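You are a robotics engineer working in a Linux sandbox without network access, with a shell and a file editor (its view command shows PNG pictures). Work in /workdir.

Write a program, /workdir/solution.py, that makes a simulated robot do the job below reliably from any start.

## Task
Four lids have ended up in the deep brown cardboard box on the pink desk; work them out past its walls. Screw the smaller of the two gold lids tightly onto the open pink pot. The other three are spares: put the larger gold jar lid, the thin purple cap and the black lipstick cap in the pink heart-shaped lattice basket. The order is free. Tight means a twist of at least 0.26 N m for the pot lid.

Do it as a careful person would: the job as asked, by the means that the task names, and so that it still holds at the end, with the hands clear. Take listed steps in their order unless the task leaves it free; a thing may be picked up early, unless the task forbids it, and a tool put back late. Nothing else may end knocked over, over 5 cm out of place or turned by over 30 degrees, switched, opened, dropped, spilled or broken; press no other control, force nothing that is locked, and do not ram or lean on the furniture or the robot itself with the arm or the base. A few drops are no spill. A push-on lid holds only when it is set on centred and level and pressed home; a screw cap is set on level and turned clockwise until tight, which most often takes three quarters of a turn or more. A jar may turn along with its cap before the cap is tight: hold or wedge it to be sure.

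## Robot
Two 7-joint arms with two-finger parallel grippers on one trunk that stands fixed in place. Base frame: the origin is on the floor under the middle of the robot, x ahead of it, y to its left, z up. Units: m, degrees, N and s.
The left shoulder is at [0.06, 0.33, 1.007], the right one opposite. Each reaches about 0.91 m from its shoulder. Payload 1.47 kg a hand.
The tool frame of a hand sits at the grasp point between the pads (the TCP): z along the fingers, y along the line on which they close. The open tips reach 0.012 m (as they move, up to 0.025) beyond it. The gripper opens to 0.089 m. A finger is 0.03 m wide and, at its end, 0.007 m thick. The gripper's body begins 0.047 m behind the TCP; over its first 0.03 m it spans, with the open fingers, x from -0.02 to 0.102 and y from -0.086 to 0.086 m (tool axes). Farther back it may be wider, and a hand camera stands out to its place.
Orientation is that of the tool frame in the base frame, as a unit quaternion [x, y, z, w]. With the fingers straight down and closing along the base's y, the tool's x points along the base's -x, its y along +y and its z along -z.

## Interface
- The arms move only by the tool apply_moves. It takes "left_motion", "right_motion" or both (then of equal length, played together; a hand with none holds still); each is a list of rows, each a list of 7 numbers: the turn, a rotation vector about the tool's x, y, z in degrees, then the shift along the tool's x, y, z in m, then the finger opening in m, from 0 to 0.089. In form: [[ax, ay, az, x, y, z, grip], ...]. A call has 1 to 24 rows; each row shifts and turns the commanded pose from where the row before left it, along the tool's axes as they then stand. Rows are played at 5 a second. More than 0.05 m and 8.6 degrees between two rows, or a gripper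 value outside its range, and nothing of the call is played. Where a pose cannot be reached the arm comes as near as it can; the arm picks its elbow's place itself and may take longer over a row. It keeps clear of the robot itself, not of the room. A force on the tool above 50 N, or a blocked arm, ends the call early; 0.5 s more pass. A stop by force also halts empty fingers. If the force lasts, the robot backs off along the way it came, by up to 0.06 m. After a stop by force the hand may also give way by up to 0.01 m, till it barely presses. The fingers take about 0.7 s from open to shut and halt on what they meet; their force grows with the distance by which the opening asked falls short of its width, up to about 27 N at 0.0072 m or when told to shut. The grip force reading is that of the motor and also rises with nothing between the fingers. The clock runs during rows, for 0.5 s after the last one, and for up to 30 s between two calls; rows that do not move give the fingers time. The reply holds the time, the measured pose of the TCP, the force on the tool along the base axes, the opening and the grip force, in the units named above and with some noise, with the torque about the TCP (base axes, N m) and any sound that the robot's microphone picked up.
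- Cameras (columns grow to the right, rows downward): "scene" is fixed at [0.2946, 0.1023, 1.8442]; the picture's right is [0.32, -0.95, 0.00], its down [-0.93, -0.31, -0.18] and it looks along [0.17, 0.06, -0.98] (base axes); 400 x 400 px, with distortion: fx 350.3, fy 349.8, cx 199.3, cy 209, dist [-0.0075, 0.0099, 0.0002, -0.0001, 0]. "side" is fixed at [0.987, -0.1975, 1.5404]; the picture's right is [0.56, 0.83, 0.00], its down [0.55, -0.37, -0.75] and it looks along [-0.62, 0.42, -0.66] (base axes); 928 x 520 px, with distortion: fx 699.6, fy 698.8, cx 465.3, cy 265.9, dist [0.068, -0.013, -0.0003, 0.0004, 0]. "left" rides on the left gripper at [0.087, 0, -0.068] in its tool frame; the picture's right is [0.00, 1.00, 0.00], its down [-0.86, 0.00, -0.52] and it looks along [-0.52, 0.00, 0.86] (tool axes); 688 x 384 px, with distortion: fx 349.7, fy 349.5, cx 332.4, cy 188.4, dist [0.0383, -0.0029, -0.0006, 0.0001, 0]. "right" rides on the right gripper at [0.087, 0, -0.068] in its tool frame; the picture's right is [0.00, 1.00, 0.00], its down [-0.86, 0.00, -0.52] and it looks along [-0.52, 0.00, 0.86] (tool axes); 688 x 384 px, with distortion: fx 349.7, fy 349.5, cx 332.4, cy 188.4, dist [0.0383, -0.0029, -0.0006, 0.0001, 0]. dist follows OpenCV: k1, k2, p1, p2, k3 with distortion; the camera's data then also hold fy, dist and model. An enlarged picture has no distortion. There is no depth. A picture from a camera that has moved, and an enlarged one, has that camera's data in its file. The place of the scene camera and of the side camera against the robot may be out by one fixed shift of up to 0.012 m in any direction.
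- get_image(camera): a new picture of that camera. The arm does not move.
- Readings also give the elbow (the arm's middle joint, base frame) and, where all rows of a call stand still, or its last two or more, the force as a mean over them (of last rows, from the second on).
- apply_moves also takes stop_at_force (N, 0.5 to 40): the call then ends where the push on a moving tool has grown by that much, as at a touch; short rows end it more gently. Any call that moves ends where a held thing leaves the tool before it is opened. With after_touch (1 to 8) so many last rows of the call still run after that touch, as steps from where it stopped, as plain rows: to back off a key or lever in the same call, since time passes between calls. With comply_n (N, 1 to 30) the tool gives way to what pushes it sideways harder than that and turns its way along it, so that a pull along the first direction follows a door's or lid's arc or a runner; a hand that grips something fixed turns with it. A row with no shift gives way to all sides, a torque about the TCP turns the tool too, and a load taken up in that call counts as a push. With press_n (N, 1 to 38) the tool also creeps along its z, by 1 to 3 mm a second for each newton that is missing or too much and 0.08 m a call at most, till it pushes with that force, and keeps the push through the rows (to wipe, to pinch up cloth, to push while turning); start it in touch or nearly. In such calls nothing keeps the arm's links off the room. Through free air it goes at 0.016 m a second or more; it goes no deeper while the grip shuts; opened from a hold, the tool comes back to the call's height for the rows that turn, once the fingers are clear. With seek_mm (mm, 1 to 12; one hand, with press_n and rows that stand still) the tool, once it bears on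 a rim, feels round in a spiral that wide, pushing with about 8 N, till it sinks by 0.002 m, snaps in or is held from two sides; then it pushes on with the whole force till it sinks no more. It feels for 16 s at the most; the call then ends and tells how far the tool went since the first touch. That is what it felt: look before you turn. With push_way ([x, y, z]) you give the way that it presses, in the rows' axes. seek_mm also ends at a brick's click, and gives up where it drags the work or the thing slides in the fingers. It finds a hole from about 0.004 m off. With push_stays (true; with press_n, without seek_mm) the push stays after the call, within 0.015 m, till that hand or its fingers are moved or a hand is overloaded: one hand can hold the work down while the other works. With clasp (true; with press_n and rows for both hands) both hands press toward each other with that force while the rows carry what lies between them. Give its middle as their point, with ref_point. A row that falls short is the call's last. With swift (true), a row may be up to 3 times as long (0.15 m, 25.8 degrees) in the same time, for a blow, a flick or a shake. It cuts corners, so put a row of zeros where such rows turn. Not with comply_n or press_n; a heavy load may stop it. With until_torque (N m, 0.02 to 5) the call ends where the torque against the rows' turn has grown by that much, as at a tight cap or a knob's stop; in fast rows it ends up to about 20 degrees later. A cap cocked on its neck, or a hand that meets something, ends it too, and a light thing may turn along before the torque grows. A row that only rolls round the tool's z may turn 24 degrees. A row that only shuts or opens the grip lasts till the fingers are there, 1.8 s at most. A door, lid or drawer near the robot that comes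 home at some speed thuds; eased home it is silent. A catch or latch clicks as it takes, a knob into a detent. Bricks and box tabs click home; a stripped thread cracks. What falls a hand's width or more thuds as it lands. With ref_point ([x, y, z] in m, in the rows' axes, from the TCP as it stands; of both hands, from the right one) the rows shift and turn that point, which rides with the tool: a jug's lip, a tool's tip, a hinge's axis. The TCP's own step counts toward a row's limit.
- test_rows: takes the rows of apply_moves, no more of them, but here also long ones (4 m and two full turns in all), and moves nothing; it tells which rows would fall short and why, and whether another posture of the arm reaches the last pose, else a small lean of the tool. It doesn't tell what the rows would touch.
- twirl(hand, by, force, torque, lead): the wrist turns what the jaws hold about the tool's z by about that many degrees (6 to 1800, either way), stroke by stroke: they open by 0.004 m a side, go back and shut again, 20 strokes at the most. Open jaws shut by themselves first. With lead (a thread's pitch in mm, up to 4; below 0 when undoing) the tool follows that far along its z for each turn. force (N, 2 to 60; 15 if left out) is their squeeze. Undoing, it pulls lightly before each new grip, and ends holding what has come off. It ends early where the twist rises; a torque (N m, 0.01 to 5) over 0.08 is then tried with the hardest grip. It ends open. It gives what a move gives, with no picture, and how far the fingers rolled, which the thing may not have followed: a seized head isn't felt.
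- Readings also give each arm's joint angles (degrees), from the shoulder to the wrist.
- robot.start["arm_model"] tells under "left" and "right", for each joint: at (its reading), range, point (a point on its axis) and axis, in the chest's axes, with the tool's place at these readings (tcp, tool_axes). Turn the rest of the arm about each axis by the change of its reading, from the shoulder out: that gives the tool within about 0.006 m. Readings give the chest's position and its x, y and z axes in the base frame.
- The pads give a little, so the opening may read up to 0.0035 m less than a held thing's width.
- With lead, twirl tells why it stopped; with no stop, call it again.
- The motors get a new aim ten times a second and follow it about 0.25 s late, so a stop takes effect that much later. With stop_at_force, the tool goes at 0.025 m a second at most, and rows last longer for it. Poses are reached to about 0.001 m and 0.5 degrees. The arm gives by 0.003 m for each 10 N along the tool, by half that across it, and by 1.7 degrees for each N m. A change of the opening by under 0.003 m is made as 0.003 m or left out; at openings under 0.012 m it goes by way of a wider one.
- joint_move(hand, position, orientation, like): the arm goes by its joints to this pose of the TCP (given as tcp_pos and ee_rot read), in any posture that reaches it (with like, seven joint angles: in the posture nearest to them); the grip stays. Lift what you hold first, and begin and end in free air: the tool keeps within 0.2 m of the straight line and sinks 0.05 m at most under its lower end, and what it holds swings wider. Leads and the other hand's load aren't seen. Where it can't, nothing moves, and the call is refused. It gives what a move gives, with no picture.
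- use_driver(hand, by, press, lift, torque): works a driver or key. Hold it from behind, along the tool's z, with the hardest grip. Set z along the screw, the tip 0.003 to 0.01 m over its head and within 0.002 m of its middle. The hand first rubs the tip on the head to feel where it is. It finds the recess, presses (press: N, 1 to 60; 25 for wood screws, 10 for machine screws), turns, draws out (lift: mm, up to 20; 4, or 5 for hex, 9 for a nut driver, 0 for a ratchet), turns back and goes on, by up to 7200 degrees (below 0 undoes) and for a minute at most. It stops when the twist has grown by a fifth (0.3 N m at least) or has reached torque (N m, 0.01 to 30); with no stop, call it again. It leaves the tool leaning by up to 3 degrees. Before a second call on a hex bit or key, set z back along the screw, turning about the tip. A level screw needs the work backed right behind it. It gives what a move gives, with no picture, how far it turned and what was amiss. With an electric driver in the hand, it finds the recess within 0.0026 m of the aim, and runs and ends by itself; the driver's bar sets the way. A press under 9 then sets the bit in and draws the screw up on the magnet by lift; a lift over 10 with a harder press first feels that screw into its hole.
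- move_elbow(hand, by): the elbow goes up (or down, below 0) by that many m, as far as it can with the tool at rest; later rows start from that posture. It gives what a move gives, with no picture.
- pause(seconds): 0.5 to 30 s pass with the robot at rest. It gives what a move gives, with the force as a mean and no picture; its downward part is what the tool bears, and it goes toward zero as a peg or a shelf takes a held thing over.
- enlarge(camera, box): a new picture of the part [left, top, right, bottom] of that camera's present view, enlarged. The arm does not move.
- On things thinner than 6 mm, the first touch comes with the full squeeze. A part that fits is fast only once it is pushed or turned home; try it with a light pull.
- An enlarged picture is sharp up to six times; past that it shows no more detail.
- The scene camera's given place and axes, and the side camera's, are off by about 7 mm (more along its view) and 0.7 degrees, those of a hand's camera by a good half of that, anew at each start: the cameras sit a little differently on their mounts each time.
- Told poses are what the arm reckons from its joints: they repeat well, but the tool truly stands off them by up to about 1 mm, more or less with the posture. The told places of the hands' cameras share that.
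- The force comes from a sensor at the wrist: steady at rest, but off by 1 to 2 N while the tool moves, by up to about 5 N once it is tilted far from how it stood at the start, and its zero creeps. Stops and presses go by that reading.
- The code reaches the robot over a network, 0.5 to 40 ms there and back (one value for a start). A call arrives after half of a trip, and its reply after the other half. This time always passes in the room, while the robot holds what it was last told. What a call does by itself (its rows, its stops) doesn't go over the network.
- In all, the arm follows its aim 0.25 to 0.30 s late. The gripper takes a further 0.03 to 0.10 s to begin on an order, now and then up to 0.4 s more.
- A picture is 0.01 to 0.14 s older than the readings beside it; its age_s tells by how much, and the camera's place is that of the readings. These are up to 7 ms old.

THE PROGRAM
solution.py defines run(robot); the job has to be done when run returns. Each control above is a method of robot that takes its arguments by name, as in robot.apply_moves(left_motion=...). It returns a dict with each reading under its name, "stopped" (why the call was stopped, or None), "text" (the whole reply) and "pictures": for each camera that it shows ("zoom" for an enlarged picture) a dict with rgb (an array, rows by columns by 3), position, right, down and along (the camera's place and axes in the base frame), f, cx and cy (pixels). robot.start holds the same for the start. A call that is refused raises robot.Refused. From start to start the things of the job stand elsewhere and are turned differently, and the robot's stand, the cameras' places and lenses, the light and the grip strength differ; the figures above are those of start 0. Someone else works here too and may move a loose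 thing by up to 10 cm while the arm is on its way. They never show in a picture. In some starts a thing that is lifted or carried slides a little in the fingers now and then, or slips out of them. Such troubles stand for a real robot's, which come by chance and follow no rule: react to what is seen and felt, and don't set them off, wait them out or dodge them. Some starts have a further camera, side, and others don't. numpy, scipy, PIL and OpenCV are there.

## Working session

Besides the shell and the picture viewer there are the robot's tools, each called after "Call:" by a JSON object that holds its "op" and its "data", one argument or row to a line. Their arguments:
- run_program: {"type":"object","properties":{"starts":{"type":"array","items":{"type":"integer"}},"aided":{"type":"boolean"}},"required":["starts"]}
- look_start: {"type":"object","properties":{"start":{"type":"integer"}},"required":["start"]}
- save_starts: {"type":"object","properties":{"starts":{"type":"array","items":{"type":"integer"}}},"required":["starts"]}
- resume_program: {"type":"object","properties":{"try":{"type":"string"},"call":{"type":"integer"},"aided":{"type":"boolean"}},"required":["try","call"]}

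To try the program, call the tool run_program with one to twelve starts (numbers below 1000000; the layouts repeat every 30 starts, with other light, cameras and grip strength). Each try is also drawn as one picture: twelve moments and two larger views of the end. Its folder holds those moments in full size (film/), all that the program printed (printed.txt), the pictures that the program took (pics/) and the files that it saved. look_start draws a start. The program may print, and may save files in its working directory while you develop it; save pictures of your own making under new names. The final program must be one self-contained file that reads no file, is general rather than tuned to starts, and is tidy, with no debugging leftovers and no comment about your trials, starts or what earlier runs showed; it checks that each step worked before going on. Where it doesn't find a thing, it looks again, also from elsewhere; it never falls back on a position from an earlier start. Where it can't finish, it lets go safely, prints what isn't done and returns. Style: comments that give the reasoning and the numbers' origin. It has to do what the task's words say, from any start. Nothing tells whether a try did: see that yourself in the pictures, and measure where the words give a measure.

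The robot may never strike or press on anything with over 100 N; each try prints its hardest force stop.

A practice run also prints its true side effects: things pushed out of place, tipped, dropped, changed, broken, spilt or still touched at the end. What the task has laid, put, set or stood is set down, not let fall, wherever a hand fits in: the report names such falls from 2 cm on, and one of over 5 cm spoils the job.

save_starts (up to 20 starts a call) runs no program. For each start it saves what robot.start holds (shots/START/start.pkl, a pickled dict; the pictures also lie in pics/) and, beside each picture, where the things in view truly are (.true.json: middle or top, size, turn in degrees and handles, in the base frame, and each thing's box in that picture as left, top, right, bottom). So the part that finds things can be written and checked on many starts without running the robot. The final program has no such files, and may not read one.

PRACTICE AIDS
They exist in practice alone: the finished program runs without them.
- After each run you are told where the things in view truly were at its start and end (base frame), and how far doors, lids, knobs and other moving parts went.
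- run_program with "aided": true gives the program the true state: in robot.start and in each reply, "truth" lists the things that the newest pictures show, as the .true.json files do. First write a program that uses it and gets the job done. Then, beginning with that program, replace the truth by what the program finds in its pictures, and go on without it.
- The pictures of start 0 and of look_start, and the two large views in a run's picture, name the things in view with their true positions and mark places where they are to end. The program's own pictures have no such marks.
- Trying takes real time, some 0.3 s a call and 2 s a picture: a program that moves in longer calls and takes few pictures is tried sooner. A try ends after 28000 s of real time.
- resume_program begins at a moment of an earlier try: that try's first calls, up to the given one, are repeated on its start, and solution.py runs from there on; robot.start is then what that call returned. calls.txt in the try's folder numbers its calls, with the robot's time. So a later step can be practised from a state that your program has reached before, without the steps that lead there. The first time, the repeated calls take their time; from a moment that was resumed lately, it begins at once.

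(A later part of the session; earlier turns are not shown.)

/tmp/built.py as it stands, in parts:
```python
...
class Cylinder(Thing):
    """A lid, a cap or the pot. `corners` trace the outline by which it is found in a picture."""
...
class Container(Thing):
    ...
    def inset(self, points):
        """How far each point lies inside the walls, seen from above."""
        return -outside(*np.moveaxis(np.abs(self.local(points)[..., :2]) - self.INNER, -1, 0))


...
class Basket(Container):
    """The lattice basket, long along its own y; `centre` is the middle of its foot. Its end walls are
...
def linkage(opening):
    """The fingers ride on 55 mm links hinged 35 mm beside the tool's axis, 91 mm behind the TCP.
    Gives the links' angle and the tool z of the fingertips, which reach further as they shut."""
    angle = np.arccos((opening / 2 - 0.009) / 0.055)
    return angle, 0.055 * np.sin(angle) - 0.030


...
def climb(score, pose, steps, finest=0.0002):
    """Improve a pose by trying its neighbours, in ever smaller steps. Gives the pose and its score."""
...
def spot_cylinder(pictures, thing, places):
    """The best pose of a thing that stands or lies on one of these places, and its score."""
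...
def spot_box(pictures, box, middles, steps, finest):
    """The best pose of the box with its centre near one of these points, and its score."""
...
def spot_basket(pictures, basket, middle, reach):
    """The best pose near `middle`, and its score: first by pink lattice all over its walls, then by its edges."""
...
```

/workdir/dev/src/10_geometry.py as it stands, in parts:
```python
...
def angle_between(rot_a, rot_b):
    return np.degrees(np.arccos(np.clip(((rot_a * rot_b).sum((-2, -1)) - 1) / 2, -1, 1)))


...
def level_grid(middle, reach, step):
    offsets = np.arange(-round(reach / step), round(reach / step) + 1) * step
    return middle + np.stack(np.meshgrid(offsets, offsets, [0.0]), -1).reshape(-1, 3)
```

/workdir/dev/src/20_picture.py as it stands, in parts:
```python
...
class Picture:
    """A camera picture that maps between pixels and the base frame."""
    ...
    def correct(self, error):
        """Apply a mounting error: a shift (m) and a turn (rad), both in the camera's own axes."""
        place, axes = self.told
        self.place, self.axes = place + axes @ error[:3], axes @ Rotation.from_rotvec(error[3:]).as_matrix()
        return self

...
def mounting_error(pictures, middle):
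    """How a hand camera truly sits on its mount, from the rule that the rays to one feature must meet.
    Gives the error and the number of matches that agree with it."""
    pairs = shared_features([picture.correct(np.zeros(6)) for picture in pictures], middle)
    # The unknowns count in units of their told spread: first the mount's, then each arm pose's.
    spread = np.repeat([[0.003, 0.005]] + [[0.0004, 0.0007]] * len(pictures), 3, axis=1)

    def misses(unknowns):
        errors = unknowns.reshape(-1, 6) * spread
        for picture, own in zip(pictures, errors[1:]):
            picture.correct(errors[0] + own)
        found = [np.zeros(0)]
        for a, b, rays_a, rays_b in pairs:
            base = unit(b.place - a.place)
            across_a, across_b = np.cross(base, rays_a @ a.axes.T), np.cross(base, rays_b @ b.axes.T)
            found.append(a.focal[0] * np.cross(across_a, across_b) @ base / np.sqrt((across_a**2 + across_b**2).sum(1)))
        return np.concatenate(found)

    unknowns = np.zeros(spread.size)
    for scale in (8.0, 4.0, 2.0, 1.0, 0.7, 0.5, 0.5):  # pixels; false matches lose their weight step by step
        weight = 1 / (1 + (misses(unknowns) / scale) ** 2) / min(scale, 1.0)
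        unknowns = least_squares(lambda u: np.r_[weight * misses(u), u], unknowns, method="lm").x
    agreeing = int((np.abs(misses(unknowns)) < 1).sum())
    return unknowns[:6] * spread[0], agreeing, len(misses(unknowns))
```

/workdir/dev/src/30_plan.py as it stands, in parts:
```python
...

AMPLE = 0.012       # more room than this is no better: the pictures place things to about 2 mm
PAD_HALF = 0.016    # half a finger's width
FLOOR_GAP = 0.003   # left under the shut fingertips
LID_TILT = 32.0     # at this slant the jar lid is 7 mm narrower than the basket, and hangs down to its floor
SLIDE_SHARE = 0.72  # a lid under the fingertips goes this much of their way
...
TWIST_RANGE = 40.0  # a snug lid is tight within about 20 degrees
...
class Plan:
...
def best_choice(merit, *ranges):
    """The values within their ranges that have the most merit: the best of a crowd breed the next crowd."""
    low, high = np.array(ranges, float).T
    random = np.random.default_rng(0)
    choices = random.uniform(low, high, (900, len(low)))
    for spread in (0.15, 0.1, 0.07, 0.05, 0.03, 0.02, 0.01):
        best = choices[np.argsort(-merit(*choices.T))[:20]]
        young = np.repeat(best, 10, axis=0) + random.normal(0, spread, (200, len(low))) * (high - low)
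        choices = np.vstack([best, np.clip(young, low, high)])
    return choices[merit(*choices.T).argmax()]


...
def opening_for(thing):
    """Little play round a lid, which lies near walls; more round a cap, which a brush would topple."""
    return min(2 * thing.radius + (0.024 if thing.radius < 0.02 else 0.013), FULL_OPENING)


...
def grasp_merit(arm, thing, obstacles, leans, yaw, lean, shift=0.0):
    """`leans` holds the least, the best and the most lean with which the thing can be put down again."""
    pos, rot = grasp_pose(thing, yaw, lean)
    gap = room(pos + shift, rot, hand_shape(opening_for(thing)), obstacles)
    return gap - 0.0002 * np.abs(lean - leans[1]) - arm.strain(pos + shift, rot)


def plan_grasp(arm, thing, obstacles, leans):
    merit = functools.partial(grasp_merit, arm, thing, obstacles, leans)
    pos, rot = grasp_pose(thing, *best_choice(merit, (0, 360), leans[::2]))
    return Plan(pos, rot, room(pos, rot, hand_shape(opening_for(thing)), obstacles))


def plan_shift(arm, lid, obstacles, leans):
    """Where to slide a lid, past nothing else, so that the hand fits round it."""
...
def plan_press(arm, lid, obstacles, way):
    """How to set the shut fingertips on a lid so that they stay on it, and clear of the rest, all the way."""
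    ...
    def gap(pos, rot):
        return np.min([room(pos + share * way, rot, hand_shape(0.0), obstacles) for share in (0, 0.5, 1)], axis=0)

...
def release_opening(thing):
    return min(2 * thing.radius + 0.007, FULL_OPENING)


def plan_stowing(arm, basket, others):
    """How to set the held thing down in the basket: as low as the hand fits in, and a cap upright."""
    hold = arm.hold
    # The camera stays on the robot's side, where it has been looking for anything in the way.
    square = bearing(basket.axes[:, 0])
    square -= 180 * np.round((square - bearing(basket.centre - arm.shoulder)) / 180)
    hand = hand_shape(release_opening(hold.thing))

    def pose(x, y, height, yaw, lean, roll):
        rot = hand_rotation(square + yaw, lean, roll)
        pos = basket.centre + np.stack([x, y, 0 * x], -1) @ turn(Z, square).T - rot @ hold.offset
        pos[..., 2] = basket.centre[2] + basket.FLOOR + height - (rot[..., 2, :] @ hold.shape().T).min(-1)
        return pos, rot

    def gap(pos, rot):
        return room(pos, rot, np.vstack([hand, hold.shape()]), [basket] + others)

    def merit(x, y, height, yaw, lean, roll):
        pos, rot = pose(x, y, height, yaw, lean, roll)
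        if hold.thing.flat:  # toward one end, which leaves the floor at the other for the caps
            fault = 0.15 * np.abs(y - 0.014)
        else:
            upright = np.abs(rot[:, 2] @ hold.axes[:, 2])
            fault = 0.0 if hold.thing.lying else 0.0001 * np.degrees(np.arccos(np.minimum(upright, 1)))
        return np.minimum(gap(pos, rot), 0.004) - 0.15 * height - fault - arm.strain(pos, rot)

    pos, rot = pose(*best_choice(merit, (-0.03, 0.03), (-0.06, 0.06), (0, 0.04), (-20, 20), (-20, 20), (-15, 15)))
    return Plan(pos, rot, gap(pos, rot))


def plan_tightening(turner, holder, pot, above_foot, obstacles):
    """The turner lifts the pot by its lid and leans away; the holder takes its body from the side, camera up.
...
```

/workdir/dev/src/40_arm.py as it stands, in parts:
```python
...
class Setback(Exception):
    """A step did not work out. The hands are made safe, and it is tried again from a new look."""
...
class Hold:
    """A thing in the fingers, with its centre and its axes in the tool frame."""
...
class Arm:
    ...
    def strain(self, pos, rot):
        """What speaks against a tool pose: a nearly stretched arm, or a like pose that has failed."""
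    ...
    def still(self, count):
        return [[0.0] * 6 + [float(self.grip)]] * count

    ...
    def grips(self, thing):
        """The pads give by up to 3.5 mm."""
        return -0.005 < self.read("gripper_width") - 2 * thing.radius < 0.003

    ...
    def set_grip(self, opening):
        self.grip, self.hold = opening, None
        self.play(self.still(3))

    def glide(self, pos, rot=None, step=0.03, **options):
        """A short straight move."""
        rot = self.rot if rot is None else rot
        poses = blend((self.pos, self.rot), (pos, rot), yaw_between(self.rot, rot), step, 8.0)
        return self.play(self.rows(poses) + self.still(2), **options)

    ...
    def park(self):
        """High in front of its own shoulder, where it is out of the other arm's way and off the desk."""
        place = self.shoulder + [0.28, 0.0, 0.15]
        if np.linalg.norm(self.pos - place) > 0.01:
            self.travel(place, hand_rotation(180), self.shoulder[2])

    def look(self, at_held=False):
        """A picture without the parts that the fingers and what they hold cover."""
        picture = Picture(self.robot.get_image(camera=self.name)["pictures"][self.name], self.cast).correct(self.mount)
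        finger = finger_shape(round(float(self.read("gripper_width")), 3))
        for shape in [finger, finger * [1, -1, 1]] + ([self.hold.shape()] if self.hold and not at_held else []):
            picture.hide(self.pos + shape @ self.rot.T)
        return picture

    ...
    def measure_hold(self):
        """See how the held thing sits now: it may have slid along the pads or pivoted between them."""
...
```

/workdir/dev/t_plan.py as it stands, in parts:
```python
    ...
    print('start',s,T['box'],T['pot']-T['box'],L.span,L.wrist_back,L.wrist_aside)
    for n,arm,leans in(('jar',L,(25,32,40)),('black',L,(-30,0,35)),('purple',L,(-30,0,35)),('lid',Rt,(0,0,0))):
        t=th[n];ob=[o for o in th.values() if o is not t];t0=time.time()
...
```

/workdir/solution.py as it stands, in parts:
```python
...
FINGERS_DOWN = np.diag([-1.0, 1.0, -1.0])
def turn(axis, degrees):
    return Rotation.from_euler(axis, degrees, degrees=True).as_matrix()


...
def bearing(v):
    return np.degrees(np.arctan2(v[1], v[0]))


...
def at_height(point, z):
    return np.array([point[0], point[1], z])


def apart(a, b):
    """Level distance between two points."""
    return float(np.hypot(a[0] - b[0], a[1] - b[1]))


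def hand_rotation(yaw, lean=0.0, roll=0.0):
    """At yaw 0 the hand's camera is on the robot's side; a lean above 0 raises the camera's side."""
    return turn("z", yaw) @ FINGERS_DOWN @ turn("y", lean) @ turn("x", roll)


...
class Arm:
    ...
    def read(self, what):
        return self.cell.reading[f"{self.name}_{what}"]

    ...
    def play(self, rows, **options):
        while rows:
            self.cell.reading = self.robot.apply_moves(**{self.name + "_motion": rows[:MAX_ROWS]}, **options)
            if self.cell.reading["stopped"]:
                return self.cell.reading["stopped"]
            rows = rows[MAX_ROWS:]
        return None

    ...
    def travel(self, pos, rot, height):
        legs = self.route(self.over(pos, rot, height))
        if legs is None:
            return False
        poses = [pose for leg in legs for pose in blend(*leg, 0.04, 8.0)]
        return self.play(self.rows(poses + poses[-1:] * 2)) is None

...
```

```bash
cd /workdir; python3 - <<'E'
p='/workdir/dev/src/30_plan.py';s=open(p).read()
s=s.replace("basket.FLOOR + height -","basket.FLOOR + np.maximum(height, 0) -")
s=s.replace("return np.minimum(gap(pos, rot), 0.004) - 0.15 * height - fault - arm.strain(pos, rot)","return np.minimum(gap(pos, rot), 0.003) - 0.1 * np.maximum(height, 0) - fault - arm.strain(pos, rot)")
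s=s.replace("(0, 0.04), (-20, 20), (-20, 20), (-15, 15)))","(-0.03, 0.04), (-15, 15), (-20, 15), (-12, 12)))")
s=s.replace("0.15 * np.abs(y - 0.014)","0.3 * np.abs(y - 0.015)")
s=s.replace("return gap - 0.0002 * np.abs(lean - leans[1])","return gap - 0.0003 * np.abs(lean - leans[1])")
s=s.replace("(900, len(low))","(1500, len(low))")
open(p,'w').write(s)
E
sed -i 's/(25,32,40)/(30,33,40)/' dev/t_plan.py
cat > dev/src/50_desk.py <<'E'
# ---------------------------------------------------------------------------- what is on the desk

SEEN = 0.5         # true outlines score 0.55 to 0.95, chance ones up to 0.45
BASKET_SEEN = 0.25  # its true edges score 0.3 to 0.55, chance ones up to 0.2


class Desk:
    """Where things are, kept up to date from the hands' cameras."""

    def __init__(self, robot):
        self.robot, self.readings = robot, dict(robot.start)
        self.arms = [Arm(robot, self.readings, name) for name in ("left", "right")]
        self.box, self.basket = Box(), Basket()
        self.pot = Cylinder("pot", "white", 0.060, 0.044, coloured_width=0.047)
        self.pot_lid = Cylinder("pot lid", "gold", 0.061, 0.014)
        self.jar_lid = Cylinder("jar lid", "gold", 0.082, 0.014)
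        self.caps = [Cylinder("lipstick cap", "black", 0.022, 0.042), Cylinder("purple cap", "purple", 0.016, 0.059)]
        self.things = [self.box, self.basket, self.pot, self.pot_lid, self.jar_lid, *self.caps]
        self.level = None  # z of the desk top

    @property
    def clear_height(self):
        """A TCP height from which fingers and load pass over all that stands on the desk."""
        return self.level + 0.23

    def other(self, arm):
        return self.arms[arm is self.arms[0]]

    def known(self, *but):
        return [thing for thing in self.things if thing.axes is not None and thing not in but]

    def correct_level(self, change):
        self.level += change
        for thing in self.known():
            thing.centre = thing.centre + change * Z

    def places(self, thing, middle, reach):
        """Points round `middle` on whatever would bear the thing there."""
        points = level_grid(at_height(middle, self.level), reach, 0.004)
        for base in self.known(thing):
            if isinstance(base, Container):
                points[base.inset(points) > 0, 2] += base.FLOOR
            elif base in (self.pot_lid, self.jar_lid) and base.radius > thing.radius:
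                points[apart(points, base.centre) < base.radius, 2] = base.top
        return points

    def see(self, pictures, thing, middle, reach):
        """Look for a thing within `reach` of a point, and note its place if it shows."""
        if thing is self.basket:
            pose, score = spot_basket(pictures, thing, at_height(middle, self.level), reach)
        elif thing is self.box:
            middles = level_grid(at_height(middle, self.level + thing.length / 2), reach, 0.015)
            pose, score = spot_box(pictures, thing, middles, [0.008, 0.008, 0, 4, 0], 0.0002)
        else:
            pose, score = spot_cylinder(pictures, thing, self.places(thing, middle, reach))
        seen = score > {self.basket: BASKET_SEEN, self.box: 0.4}.get(thing, SEEN)
        if seen:
            put(thing, pose)
        return seen

    def view(self, arm, target, distance=0.28, **angles):
        self.other(arm).park()
        return arm.view(at_height(target, self.level + 0.045), distance, self.clear_height, **angles)

    def survey(self):
        """Find the box, measure each hand camera's errors over it, and take a first look at everything."""
        pictures = [Picture(data) for data in self.robot.start["pictures"].values()]
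        box_pose = self.find_box(pictures)
        put(self.box, box_pose)
        self.level = box_pose[2] - self.box.length / 2
        views = [picture for arm in self.arms for picture in self.calibrate(arm)]
        box_pose, _ = climb(functools.partial(outline_score, views, self.box), box_pose, [0.008, 0.008, 0.008, 4, 0])
        put(self.box, box_pose)
        self.level = box_pose[2] - self.box.length / 2
        for thing in self.things[1:]:
            any(self.see([picture], thing, self.box.centre, 0.5) for picture in views)

    def find_box(self, pictures):
        """Anywhere in front of the robot, at any usual table height; the arms may be hiding it at first."""
        middles = np.vstack([level_grid(np.array([0.6, 0, z]), 0.6, 0.025) for z in np.arange(0.66, 1.0, 0.04)])
        for _ in range(3):
            pose, score = spot_box(pictures, self.box, middles, [0.016, 0.016, 0.016, 8, 0], 0.004)
            if score > 0.28:
                return pose
            for arm in self.arms:
                arm.park()
            pictures = [Picture(self.robot.get_image(camera=name)["pictures"][name]) for name in self.robot.start["pictures"]]
        raise Setback("no camera shows the box")

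    def calibrate(self, arm):
        """Views of one patch from many sides fix most of the mount's error, views of other patches the rest."""
        aside = 0.1 * np.sign(arm.shoulder[1]) * Y
        patch = self.box.centre + aside
        views = [self.view(arm, self.box.centre)]
        views += [self.view(arm, patch, 0.34, side=side, slant=slant)
                  for side, slant in ((-70, -15), (-70, 25), (0, 0), (70, 25), (70, -15))]
        views = [picture for picture in views + [self.view(arm, patch + aside - 0.1 * X, 0.3)] if picture]
        if len(views) < 4:
            raise Setback(f"the {arm.name} camera cannot be brought over the desk")
        arm.cast = np.median([picture.cast for picture in views], axis=0)
        arm.mount, agreeing = mounting_error(views, at_height(patch, self.level))
        for picture in views:
            picture.cast = arm.cast
            picture.correct(arm.mount)
        return views

    def locate(self, arm, thing):
        """Look at a thing and its neighbours from above. If it is gone, search the desk for it."""
        last = [] if thing.centre is None else [thing.centre]
        sweep = [self.box.centre + [x, y, 0] for y in (0, 0.25, -0.2) for x in (-0.1, 0.1)]
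        for number, place in enumerate(last + sweep):
            picture = self.view(arm, place, 0.28 if number < len(last) else 0.36)
            if picture is None or not self.see([picture], thing, place, 0.3):
                continue
            if number >= len(last) or apart(thing.centre, place) > 0.05:
                place = thing.centre
                picture = self.view(arm, place) or picture
                if not self.see([picture], thing, place, 0.12):
                    continue
            for neighbour in self.known(thing):
                if apart(neighbour.centre, place) < 0.16:
                    self.see([picture], neighbour, neighbour.centre, 0.12)
            return
        raise Setback(f"the {thing.name} is not to be seen on the desk")
E
cat > dev/src/60_job.py <<'E'
# ---------------------------------------------------------------------------- the job

TRIES = 6
ENOUGH_ROOM = 0.006
SEAT_DEPTH = 0.007  # the lid drops this far over the neck before the threads meet
TIGHT = 0.26
TWIST_AIM = 0.38    # N m: well over what is asked, since the reading is off by a few hundredths


class Job:
    def __init__(self, robot):
        self.desk = Desk(robot)

    def go(self, arm, pos, rot, then=None):
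        onward = [] if then is None else [(then, rot)]
        if not arm.travel(pos, rot, self.desk.clear_height, onward):
            arm.failed.append((pos if then is None else then, rot))
            raise Setback(f"the {arm.name} arm cannot take up the planned pose")

    def hover(self, arm, plan, thing):
        """Stop above a planned pose and tell how far the thing now lies from where it was planned for."""
        self.go(arm, at_height(plan.pos, max(self.desk.level + 0.14, plan.pos[2] + 0.06)), plan.rot, then=plan.pos)
        before = thing.centre
        if not self.desk.see([arm.look()], thing, before, 0.12):
            raise Setback(f"the {thing.name} is no longer where it was")
        if apart(thing.centre, before) > 0.006:
            raise Setback(f"the {thing.name} has moved")
        return at_height(thing.centre - before, 0)

    def feel_down(self, arm, pos, rot, depth):
        """Lower the hand gently to `depth` under a pose. Gives the height over the pose at which it touched."""
        touched = arm.glide(pos + 0.012 * Z, rot, stop_at_force=TOUCH)
        if touched or arm.glide(pos - depth * Z, rot, step=0.002, stop_at_force=TOUCH):
            return arm.pos[2] - pos[2]
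        return None

    def slide(self, arm, lid, leans):
        """Draw a lid away from the walls with the shut fingertips on its top."""
        desk = self.desk
        way = plan_shift(arm, lid, desk.known(lid), leans) / SLIDE_SHARE
        plan = plan_press(arm, lid, desk.known(lid), way)
        pos = plan.pos + self.hover(arm, plan, lid)
        arm.set_grip(0.0)
        height = self.feel_down(arm, pos, plan.rot, 0.006)
        if height is None or height > 0.008:
            arm.failed.append((pos, plan.rot))
            raise Setback(f"the fingertips did not come down on the {lid.name}")
        desk.correct_level(height)
        press = {"press_n": 6, "push_way": (-plan.rot[2]).tolist()}
        arm.play(arm.still(3), **press)
        arm.glide(arm.pos + way, step=0.005, **press)
        lid.centre = lid.centre + SLIDE_SHARE * way
        self.withdraw(arm)

    def withdraw(self, arm):
        if arm.pos[2] < self.desk.level + 0.13:
            arm.glide(at_height(arm.pos, self.desk.level + 0.14))
        if arm.hold is None and arm.grip < FULL_OPENING:
            arm.set_grip(FULL_OPENING)

    def pick(self, arm, thing, leans):
        desk = self.desk
        plan = plan_grasp(arm, thing, desk.known(thing), leans)
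        for _ in range(3):
            if plan.room > ENOUGH_ROOM or not thing.flat:
                break
            self.slide(arm, thing, leans)
            desk.locate(arm, thing)
            plan = plan_grasp(arm, thing, desk.known(thing), leans)
        if plan.room < 0:
            raise Setback(f"the hand does not fit round the {thing.name}")
        pos = plan.pos + self.hover(arm, plan, thing)
        arm.set_grip(opening_for(thing))
        if thing.flat or thing.lying:
            # Touching the floor shows that both fingers are beside the thing. They grow as they shut.
            rise = FLOOR_GAP + (linkage(2 * thing.radius)[1] - linkage(arm.grip)[1]) * -plan.rot[2, 2]
            height = self.feel_down(arm, pos - rise * Z, plan.rot, 0.006)
            blocked = height is None or height > 0.006
            if not blocked:
                desk.correct_level(height)
                arm.glide(pos + height * Z, plan.rot)
        else:
            blocked = self.feel_down(arm, pos, plan.rot, 0) is not None
        if blocked:
            arm.failed.append((pos, plan.rot))
            raise Setback(f"the fingers did not get down beside the {thing.name}")
        self.take(arm, thing)
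        self.withdraw(arm)

    def take(self, arm, thing):
        arm.set_grip(0.0)
        if not arm.grips(thing):
            arm.set_grip(opening_for(thing))
            raise Setback(f"the fingers missed the {thing.name}")
        offset = (thing.centre - arm.pos) @ arm.rot * [1, 0, 1]  # the pads centre it between them
        arm.hold = Hold(thing, offset, arm.rot.T @ thing.axes)

    def let_go(self, arm):
        arm.set_grip(release_opening(arm.hold.thing))
        self.withdraw(arm)

    def stow(self, thing):
        """Done once a picture shows the thing in the basket."""
        desk, basket = self.desk, self.desk.basket
        if basket.centre is None:
            desk.locate(desk.arms[0], basket)
        arm = min(desk.arms, key=lambda arm: apart(arm.shoulder, basket.centre))
        desk.locate(arm, thing)
        if basket.inset(thing.centre) > 0:
            return
        self.pick(arm, thing, (LID_TILT - 2, LID_TILT, LID_TILT + 8) if thing.flat else (-30, 0, 35))
        for _ in range(3):
            plan = plan_stowing(arm, basket, desk.known(basket, thing))
            self.go(arm, at_height(plan.pos, desk.clear_height), plan.rot, then=plan.pos)
            before = basket.centre
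            if desk.see([arm.look()], basket, before, 0.15) and apart(basket.centre, before) < 0.02:
                break
        else:
            raise Setback("the basket is not to be seen")
        arm.measure_hold()
        plan = plan_stowing(arm, basket, desk.known(basket, thing))
        self.go(arm, at_height(plan.pos, desk.clear_height), plan.rot, then=plan.pos)
        self.feel_down(arm, plan.pos, plan.rot, 0.02)
        if arm.pos[2] > plan.pos[2] + 0.012:
            raise Setback(f"the {thing.name} did not go down into the basket")
        self.let_go(arm)
        desk.locate(arm, thing)
        if basket.inset(thing.centre) < 0:
            raise Setback(f"the {thing.name} is not in the basket")

    def seat_lid(self, arm):
        desk, pot = self.desk, self.desk.pot
        # The last joint starts near one end of its range, so that one stroke can run the lid down.
        rot = hand_rotation(bearing(pot.centre - arm.shoulder) + 30 * arm.roll_sign)
        self.go(arm, at_height(pot.centre, desk.level + 0.17), rot)
        if not desk.see([arm.look()], pot, pot.centre, 0.15):
            raise Setback("the pot is no longer where it was")
        arm.measure_hold()
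        pos = at_height(pot.centre, pot.top - SEAT_DEPTH + arm.hold.thing.length / 2) - rot @ arm.hold.offset
        arm.glide(pos + 0.04 * Z, rot)
        height = self.feel_down(arm, pos, rot, 0.005)
        if height is None or height > SEAT_DEPTH / 2:
            raise Setback("the lid did not drop over the neck")

    def run_down(self, arm):
        """Pressed down with 11 N the pot stays put against the thread's drag, but not against a snug lid."""
        left = 170 - arm.roll_sign * arm.read("joint angles")[6]
        count = int(left / 11)
        arm.play(arm.still(2), press_n=11)
        return arm.play([[0, 0, 11, 0, 0, 0, 0]] * count, press_n=11, until_torque=0.05)

    def tighten(self, turner):
        desk, pot, lid = self.desk, self.desk.pot, self.desk.pot_lid
        holder = desk.other(turner)
        grip_height = turner.pos[2] + 0.002
        centre = lid.centre
        self.let_go(turner)
        pot.centre = at_height(centre, pot.centre[2])
        rot, lifted, holding = plan_tightening(turner, holder, pot, grip_height - desk.level, desk.known(pot, lid))
        pos = at_height(centre, grip_height)
        self.go(turner, pos + 0.05 * Z, rot)
        turner.set_grip(opening_for(lid) - 0.003)
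        if self.feel_down(turner, pos, rot, 0) is not None:
            raise Setback("the fingers did not get down beside the lid")
        self.take(turner, lid)
        out = -holding.rot[:, 2]
        holder.set_grip(opening_for(pot))
        self.go(holder, holding.pos + 0.15 * out, holding.rot, then=holding.pos + 0.12 * out)
        holder.glide(holding.pos + 0.10 * out, holding.rot)
        turner.glide(pos + 0.015 * Z, rot)
        turner.glide(lifted.pos, lifted.rot)
        holder.glide(holding.pos + 0.05 * out, holding.rot)
        if holder.glide(holding.pos, holding.rot, stop_at_force=TOUCH + 1):
            raise Setback("the holding hand did not get round the pot")
        holder.set_grip(0.0)
        if not holder.grips(pot):
            raise Setback("the holding hand missed the pot")
        axis, twist = -turner.rot[:, 2], 0.0
        rest = turner.read("wrist_torque") @ axis
        for _ in range(int(TWIST_RANGE / 3)):
            turner.play([[0, 0, 3, 0, 0, 0, 0]] + turner.still(2))
            twist = turner.read("wrist_torque") @ axis - rest
            if twist > TWIST_AIM:
                break
        holder.set_grip(opening_for(pot))
        holder.glide(holding.pos + 0.12 * out, holding.rot)
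        rot = rot @ lifted.rot.T @ turner.rot
        turner.glide(pos + 0.015 * Z, rot)
        self.feel_down(turner, pos, rot, 0.006)
        self.let_go(turner)
        holder.park()
        if twist < TIGHT + 0.04:
            raise Setback(f"the twist only reached {twist:.2f} N m")

    def close_pot(self):
        desk = self.desk
        arm = max(desk.arms, key=lambda arm: apart(arm.shoulder, desk.basket.centre))
        desk.locate(arm, desk.pot)
        desk.locate(arm, desk.pot_lid)
        self.pick(arm, desk.pot_lid, (0, 0, 0))
        self.seat_lid(arm)
        self.run_down(arm)
        self.tighten(arm)

    def make_safe(self):
        for arm in self.desk.arms:
            if arm.hold:
                arm.glide(at_height(arm.pos, self.desk.level), stop_at_force=TOUCH)
                arm.set_grip(release_opening(arm.hold.thing))
            self.withdraw(arm)

    def attempt(self, what, step):
        for _ in range(TRIES):
            try:
                step()
                return True
            except (Setback, self.desk.robot.Refused) as trouble:
                print(f"{what}: {trouble}")
                self.make_safe()
        print(f"NOT DONE: {what}")
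        return False


def run(robot):
    job = Job(robot)
    desk = job.desk
    if job.attempt("survey the desk", desk.survey):
        for thing in (desk.jar_lid, *desk.caps):
            job.attempt(f"put the {thing.name} in the basket", functools.partial(job.stow, thing))
        job.attempt("screw the lid onto the pot", job.close_pot)
    for arm in desk.arms:
        arm.park()
E
sed -i 's/    return unknowns\[:6\] \* spread\[0\], agreeing, len(misses(unknowns))/    return unknowns[:6] * spread[0], agreeing/' dev/src/20_picture.py
cat > dev/debug_tail.py <<'E'


# ======== development logging only
import time as _time, traceback as _tb, pickle as _pickle
np.set_printoptions(suppress=True, linewidth=220, precision=4)
_LOG = []; _TRUTH = {}; _STATE = {}
_NAMES = {'pot': 'rose balm pot', 'purple cap': 'marker cap', 'basket': 'lattice basket', 'box': 'open mailing box'}
def _log(*a):
    with open('log.txt', 'a') as f: f.write(' '.join(map(str, a)) + '\n')
def _ang(rot):
    y = rot[:, 1]; yaw = bearing(y) - 90; r = (turn(Z, yaw) @ FINGERS_DOWN).T @ rot
    return np.round([yaw % 360, np.degrees(np.arctan2(r[0, 2], r[0, 0])), np.degrees(np.arcsin(np.clip(y[2], -1, 1)))])
def _true(thing):
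    t = _TRUTH.get(_NAMES.get(thing.name, thing.name))
    return None if t is None else (np.array(t.get('centre', t.get('top'))), t.get('tilt'), t.get('yaw'))
class _Proxy:
    def __init__(s, r): s._r = r; s.start = r.start; s.Refused = r.Refused; s.n = 0
    def __getattr__(s, name):
        f = getattr(s._r, name)
        def call(**k):
            s.n += 1
            try: r = f(**k)
            except s.Refused as e: _log(f'  #{s.n} {name} REFUSED {e}'); raise
            if name == 'get_image':
                _TRUTH.clear(); _TRUTH.update({t['name']: t for t in r.get('truth', [])}); _log(f'  #{s.n} image', k['camera'])
            elif name == 'test_rows':
                for h in ('left', 'right'):
                    if r.get(h + ' hand would fall short'): _log(f'  #{s.n} test {h}', str(r[h + ' hand would fall short'])[:160])
            else:
                h = k.get('hand') or ('left' if 'left_motion' in k else 'right')
                o = {a: (np.round(b, 2) if a == 'push_way' else b) for a, b in k.items() if 'motion' not in a and a != 'hand'}
                snd = [l for l in r['text'].split('\n') if 'sound' in l or 'heard' in l]
                _log(f"  #{s.n} t{r['time']} {name[:5]} {h[0]} n{len(k.get(h + '_motion', []))} {o or ''} p{r[h + '_tcp_pos']} a{_ang(Rotation.from_quat(r[h + '_ee_rot']).as_matrix())} F{r[h + '_wrist_force']} T{r[h + '_wrist_torque']} w{r[h + '_gripper_width']} g{r[h + '_gripper_force']} J7 {r[h + '_joint angles'][6]} e{np.round(r[h + '_elbow'], 2)}", ('STOP ' + r['stopped'][:130]) if r['stopped'] else '', snd or '')
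            return r
        return call
def _wrap(owner, name, after):
    f = owner[name] if isinstance(owner, dict) else getattr(owner, name)
    def g(*a, **k):
        if after is None: _log('>', name, *[getattr(x, 'name', '') for x in a]); return f(*a, **k)
        r = f(*a, **k); after(r, *a, **k); return r
    if isinstance(owner, dict): owner[name] = g
    else: setattr(owner, name, g)
def _spot(r, pictures, thing, *a):
    pose, score = r; t = _true(thing)
    _log('   see', thing.name, None if pose is None else np.round(pose, 4), f'score {score:.2f}', '' if t is None or pose is None else f'ERR {np.round((pose[:3] - t[0]) * 1000, 1)} tilt {t[1]} yaw {t[2]}')
for _n in ('spot_cylinder', 'spot_basket', 'spot_box'): _wrap(globals(), _n, _spot)
def _plan(name):
    def after(r, *a, **k):
        for p in (r if isinstance(r, tuple) else [r]):
            if isinstance(p, Plan): _log('   ', name, p.pos, _ang(p.rot), f'room {p.room:.4f}')
            elif p is not None and np.ndim(p) == 1: _log('   ', name, p)
    return after
for _n in [n for n in list(globals()) if n.startswith('plan_')]: _wrap(globals(), _n, _plan(_n))
_wrap(globals(), 'mounting_error', lambda r, *a: _log('   mount', r))
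_mh = Arm.measure_hold
def _measure(s):
    old = s.hold; r = _mh(s); h = s.hold; t = _true(h.thing)
    _log('   hold', h.thing.name, old.offset, '->', h.offset, 'pivot', np.round(angle_between(old.axes, h.axes), 1), 'tilt', np.round(np.degrees(np.arccos(min(1, abs((s.rot @ h.axes)[2, 2]))))), '' if t is None else f'TRUE {(t[0] - s.pos) @ s.rot} tilt {t[1]}', r if r is not None else '')
    return r
Arm.measure_hold = _measure
_wrap(Desk, 'correct_level', lambda r, s, c: _log(f'   level {c:+.4f} -> {s.level:.4f}'))
_wrap(Desk, 'survey', lambda r, s: _log(f'   level {s.level:.4f}', s.box.centre))
for _n in [n for n, f in vars(Job).items() if callable(f) and n not in ('__init__', 'go', 'withdraw', 'attempt', 'feel_down')]: _wrap(Job, _n, None)
_wrap(Desk, 'locate', None)
_print = print
def print(*a): _print(*[str(x)[:150] for x in a]); _log('!!', *a)
_run = run
def run(robot):
    p = _Proxy(robot); t0 = _time.process_time()
    try: _run(p)
    except Exception: _log(_tb.format_exc()); _print(_tb.format_exc()[-700:])
    _log('cpu', round(_time.process_time() - t0))
E
cat > dev/build.py <<'E'
import glob,sys
txt='\n\n'.join(open(f).read() for f in sorted(glob.glob('/workdir/dev/src/*.py')))
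if 'final' not in sys.argv: txt+=open('/workdir/dev/debug_tail.py').read()
for a in sys.argv[1:]:
    if a.endswith('.py'): txt+=open(a).read()
compile(txt,'solution.py','exec');open('/workdir/solution.py','w').write(txt);print(txt.count('\n'),'lines')
E
python3 dev/build.py; python3 -c "import solution"; python3 dev/t_plan.py 0 | grep -A1 -E "stow"
```

```text
1319 lines
  stow [ 1. -1.  7.] [0.001 0.013 0.042] fall 0.0096 tilt 33.0 room 0.0026 0.0 0.6
black grasp [200.  -0.   0.] 0.012 strain 0.0 0.4
  stow [358.  -2.  -5.] [ 0.014 -0.042  0.026] fall 0.0 tilt 5.0 room 0.003 0.0 0.5
purple grasp [23. -0.  0.] 0.012 strain 0.0 0.4
  stow [358.   0.  -3.] [-0.012 -0.041  0.034] fall 0.0 tilt 3.0 room 0.0044 0.0 0.4
lid grasp [221.   0.   0.] -0.0014 strain 0.0 0.8
```

Call:
{"op": "run_program", "data": {
  "starts": [0],
  "aided": true
}}

```text
start 0: the program ran to its end; ended at 162 s after 102 calls; force stops 0; side effects: peony bouquet does not stay where it was left; picture: runs/016_start0/film.png
truly, at the start (base frame, m): rose balm pot middle [0.397, -0.086, 0.797], turned 96.0 degrees; jar lid middle [0.595, 0.07, 0.786], turned -90.0 degrees; lattice basket top [0.663, 0.387, 0.779], turned -90.0 degrees; lipstick cap middle [0.535, 0.02, 0.8], turned -90.0 degrees; marker cap middle [0.525, 0.08, 0.808], turned -90.0 degrees; gold hair clip middle [0.395, 0.232, 0.78], turned -2.0 degrees; finger ring middle [0.479, 0.251, 0.798], turned -79.0 degrees; finger ring middle [0.477, 0.282, 0.798], turned -84.0 degrees; finger ring middle [0.477, 0.313, 0.798], turned -93.0 degrees; finger ring middle [0.522, 0.257, 0.798], turned -82.0 degrees; finger ring middle [0.518, 0.284, 0.798], turned -81.0 degrees; finger ring middle [0.477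, 0.344, 0.798], turned -94.0 degrees; finger ring middle [0.519, 0.314, 0.798], turned -80.0 degrees; finger ring middle [0.475, 0.371, 0.798], turned -78.0 degrees; ring tray middle [0.496, 0.329, 0.791], turned -87.0 degrees; finger ring middle [0.514, 0.347, 0.798], turned -79.0 degrees
truly, at the end (base frame, m): rose balm pot middle [0.397, -0.086, 0.797], turned 96.0 degrees; jar lid middle [0.664, 0.403, 0.786], turned 70.0 degrees; lattice basket top [0.663, 0.387, 0.779], turned -90.0 degrees; lipstick cap middle [0.535, 0.02, 0.8], turned -90.0 degrees; marker cap middle [0.525, 0.08, 0.808], turned -90.0 degrees; lattice basket middle [0.663, 0.387, 0.836], turned -90.0 degrees; pompom pen middle [0.751, 0.417, 0.877], turned -90.0 degrees; pen pot middle [0.763, 0.402, 0.83], turned -90.0 degrees; pencil middle [0.785, 0.41, 0.854], turned -90.0 degrees; finger ring middle [0.513, 0.404, 0.798], turned -86.0 degrees; finger ring middle [0.512, 0.372, 0.798], turned -92.0 degrees; finger ring middle [0.514, 0.347, 0.798], turned -79.0 degrees; finger ring middle [0.519, 0.314, 0.798], turned -80.0 degrees; flower brooch middle [0.642, 0.245, 0.78], turned -90.0 degrees; size marker middle [0.756, 0.276, 0.784], turned -40.0 degrees; ring tray middle [0.496, 0.329, 0.791], turned -87.0 degrees
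truly, parts that move: pink desk upper left drawer slides from 0 (shut) to 220 (open) mm: 0 at the start, 0 to 0 on the way, 0 at the end; card terminal ok key slides from 0 (shut) to 3 (open) mm: -0 at the start, -0 to -0 on the way, -0 at the end; calculator seven key slides from 0 (shut) to 3 (open) mm: -0 at the start, -0 to -0 on the way, -0 at the end; calculator clear key slides from 0 (shut) to 3 (open) mm: -0 at the start, -0 to -0 on the way, -0 at the end; calculator one key slides from 0 (shut) to 3 (open) mm: -0 at the start, -0 to -0 on the way, -0 at the end; calculator four key slides from 0 (shut) to 3 (open) mm: -0 at the start, -0 to -0 on the way, -0 at the end; calculator zero key slides from 0 (shut) to 3 (open) mm: -0 at the start, -0 to -0 on the way, -0 at the end; calculator two key slides from 0 (shut) to 3 (open) mm: -0 at the start, -0 to -0 on the way, -0 at the end
put the jar lid in the basket: the jar lid did not go down into the basket
e "solution.py", line 1286, in g
    if after is None: _log('>', name, *[getattr(x, 'name', '') for x in a]); return f(*a, **k)
                                                                                    ~^^^^^^^^^
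  File "solution.py", line 1224, in make_safe
    arm.set_grip(release_opening(arm.hold.thing))
    ~~~~~~~~~~~~^^^^^^^^^^^^^^^^^^^^^^^^^^^^^^^^^
  File "solution.py", line 812, in set_grip
    self.play(self.still(3))
    ~~~~~~~~~^^^^^^^^^^^^^^^
  File "solution.py", line 795, in play
    raise Setback(self.readings["stopped"])
<run_path>.Setback: stopped in row 1 (left hand): the arm was blocked (forearm on something outside); the commanded pose is now the measured one
```

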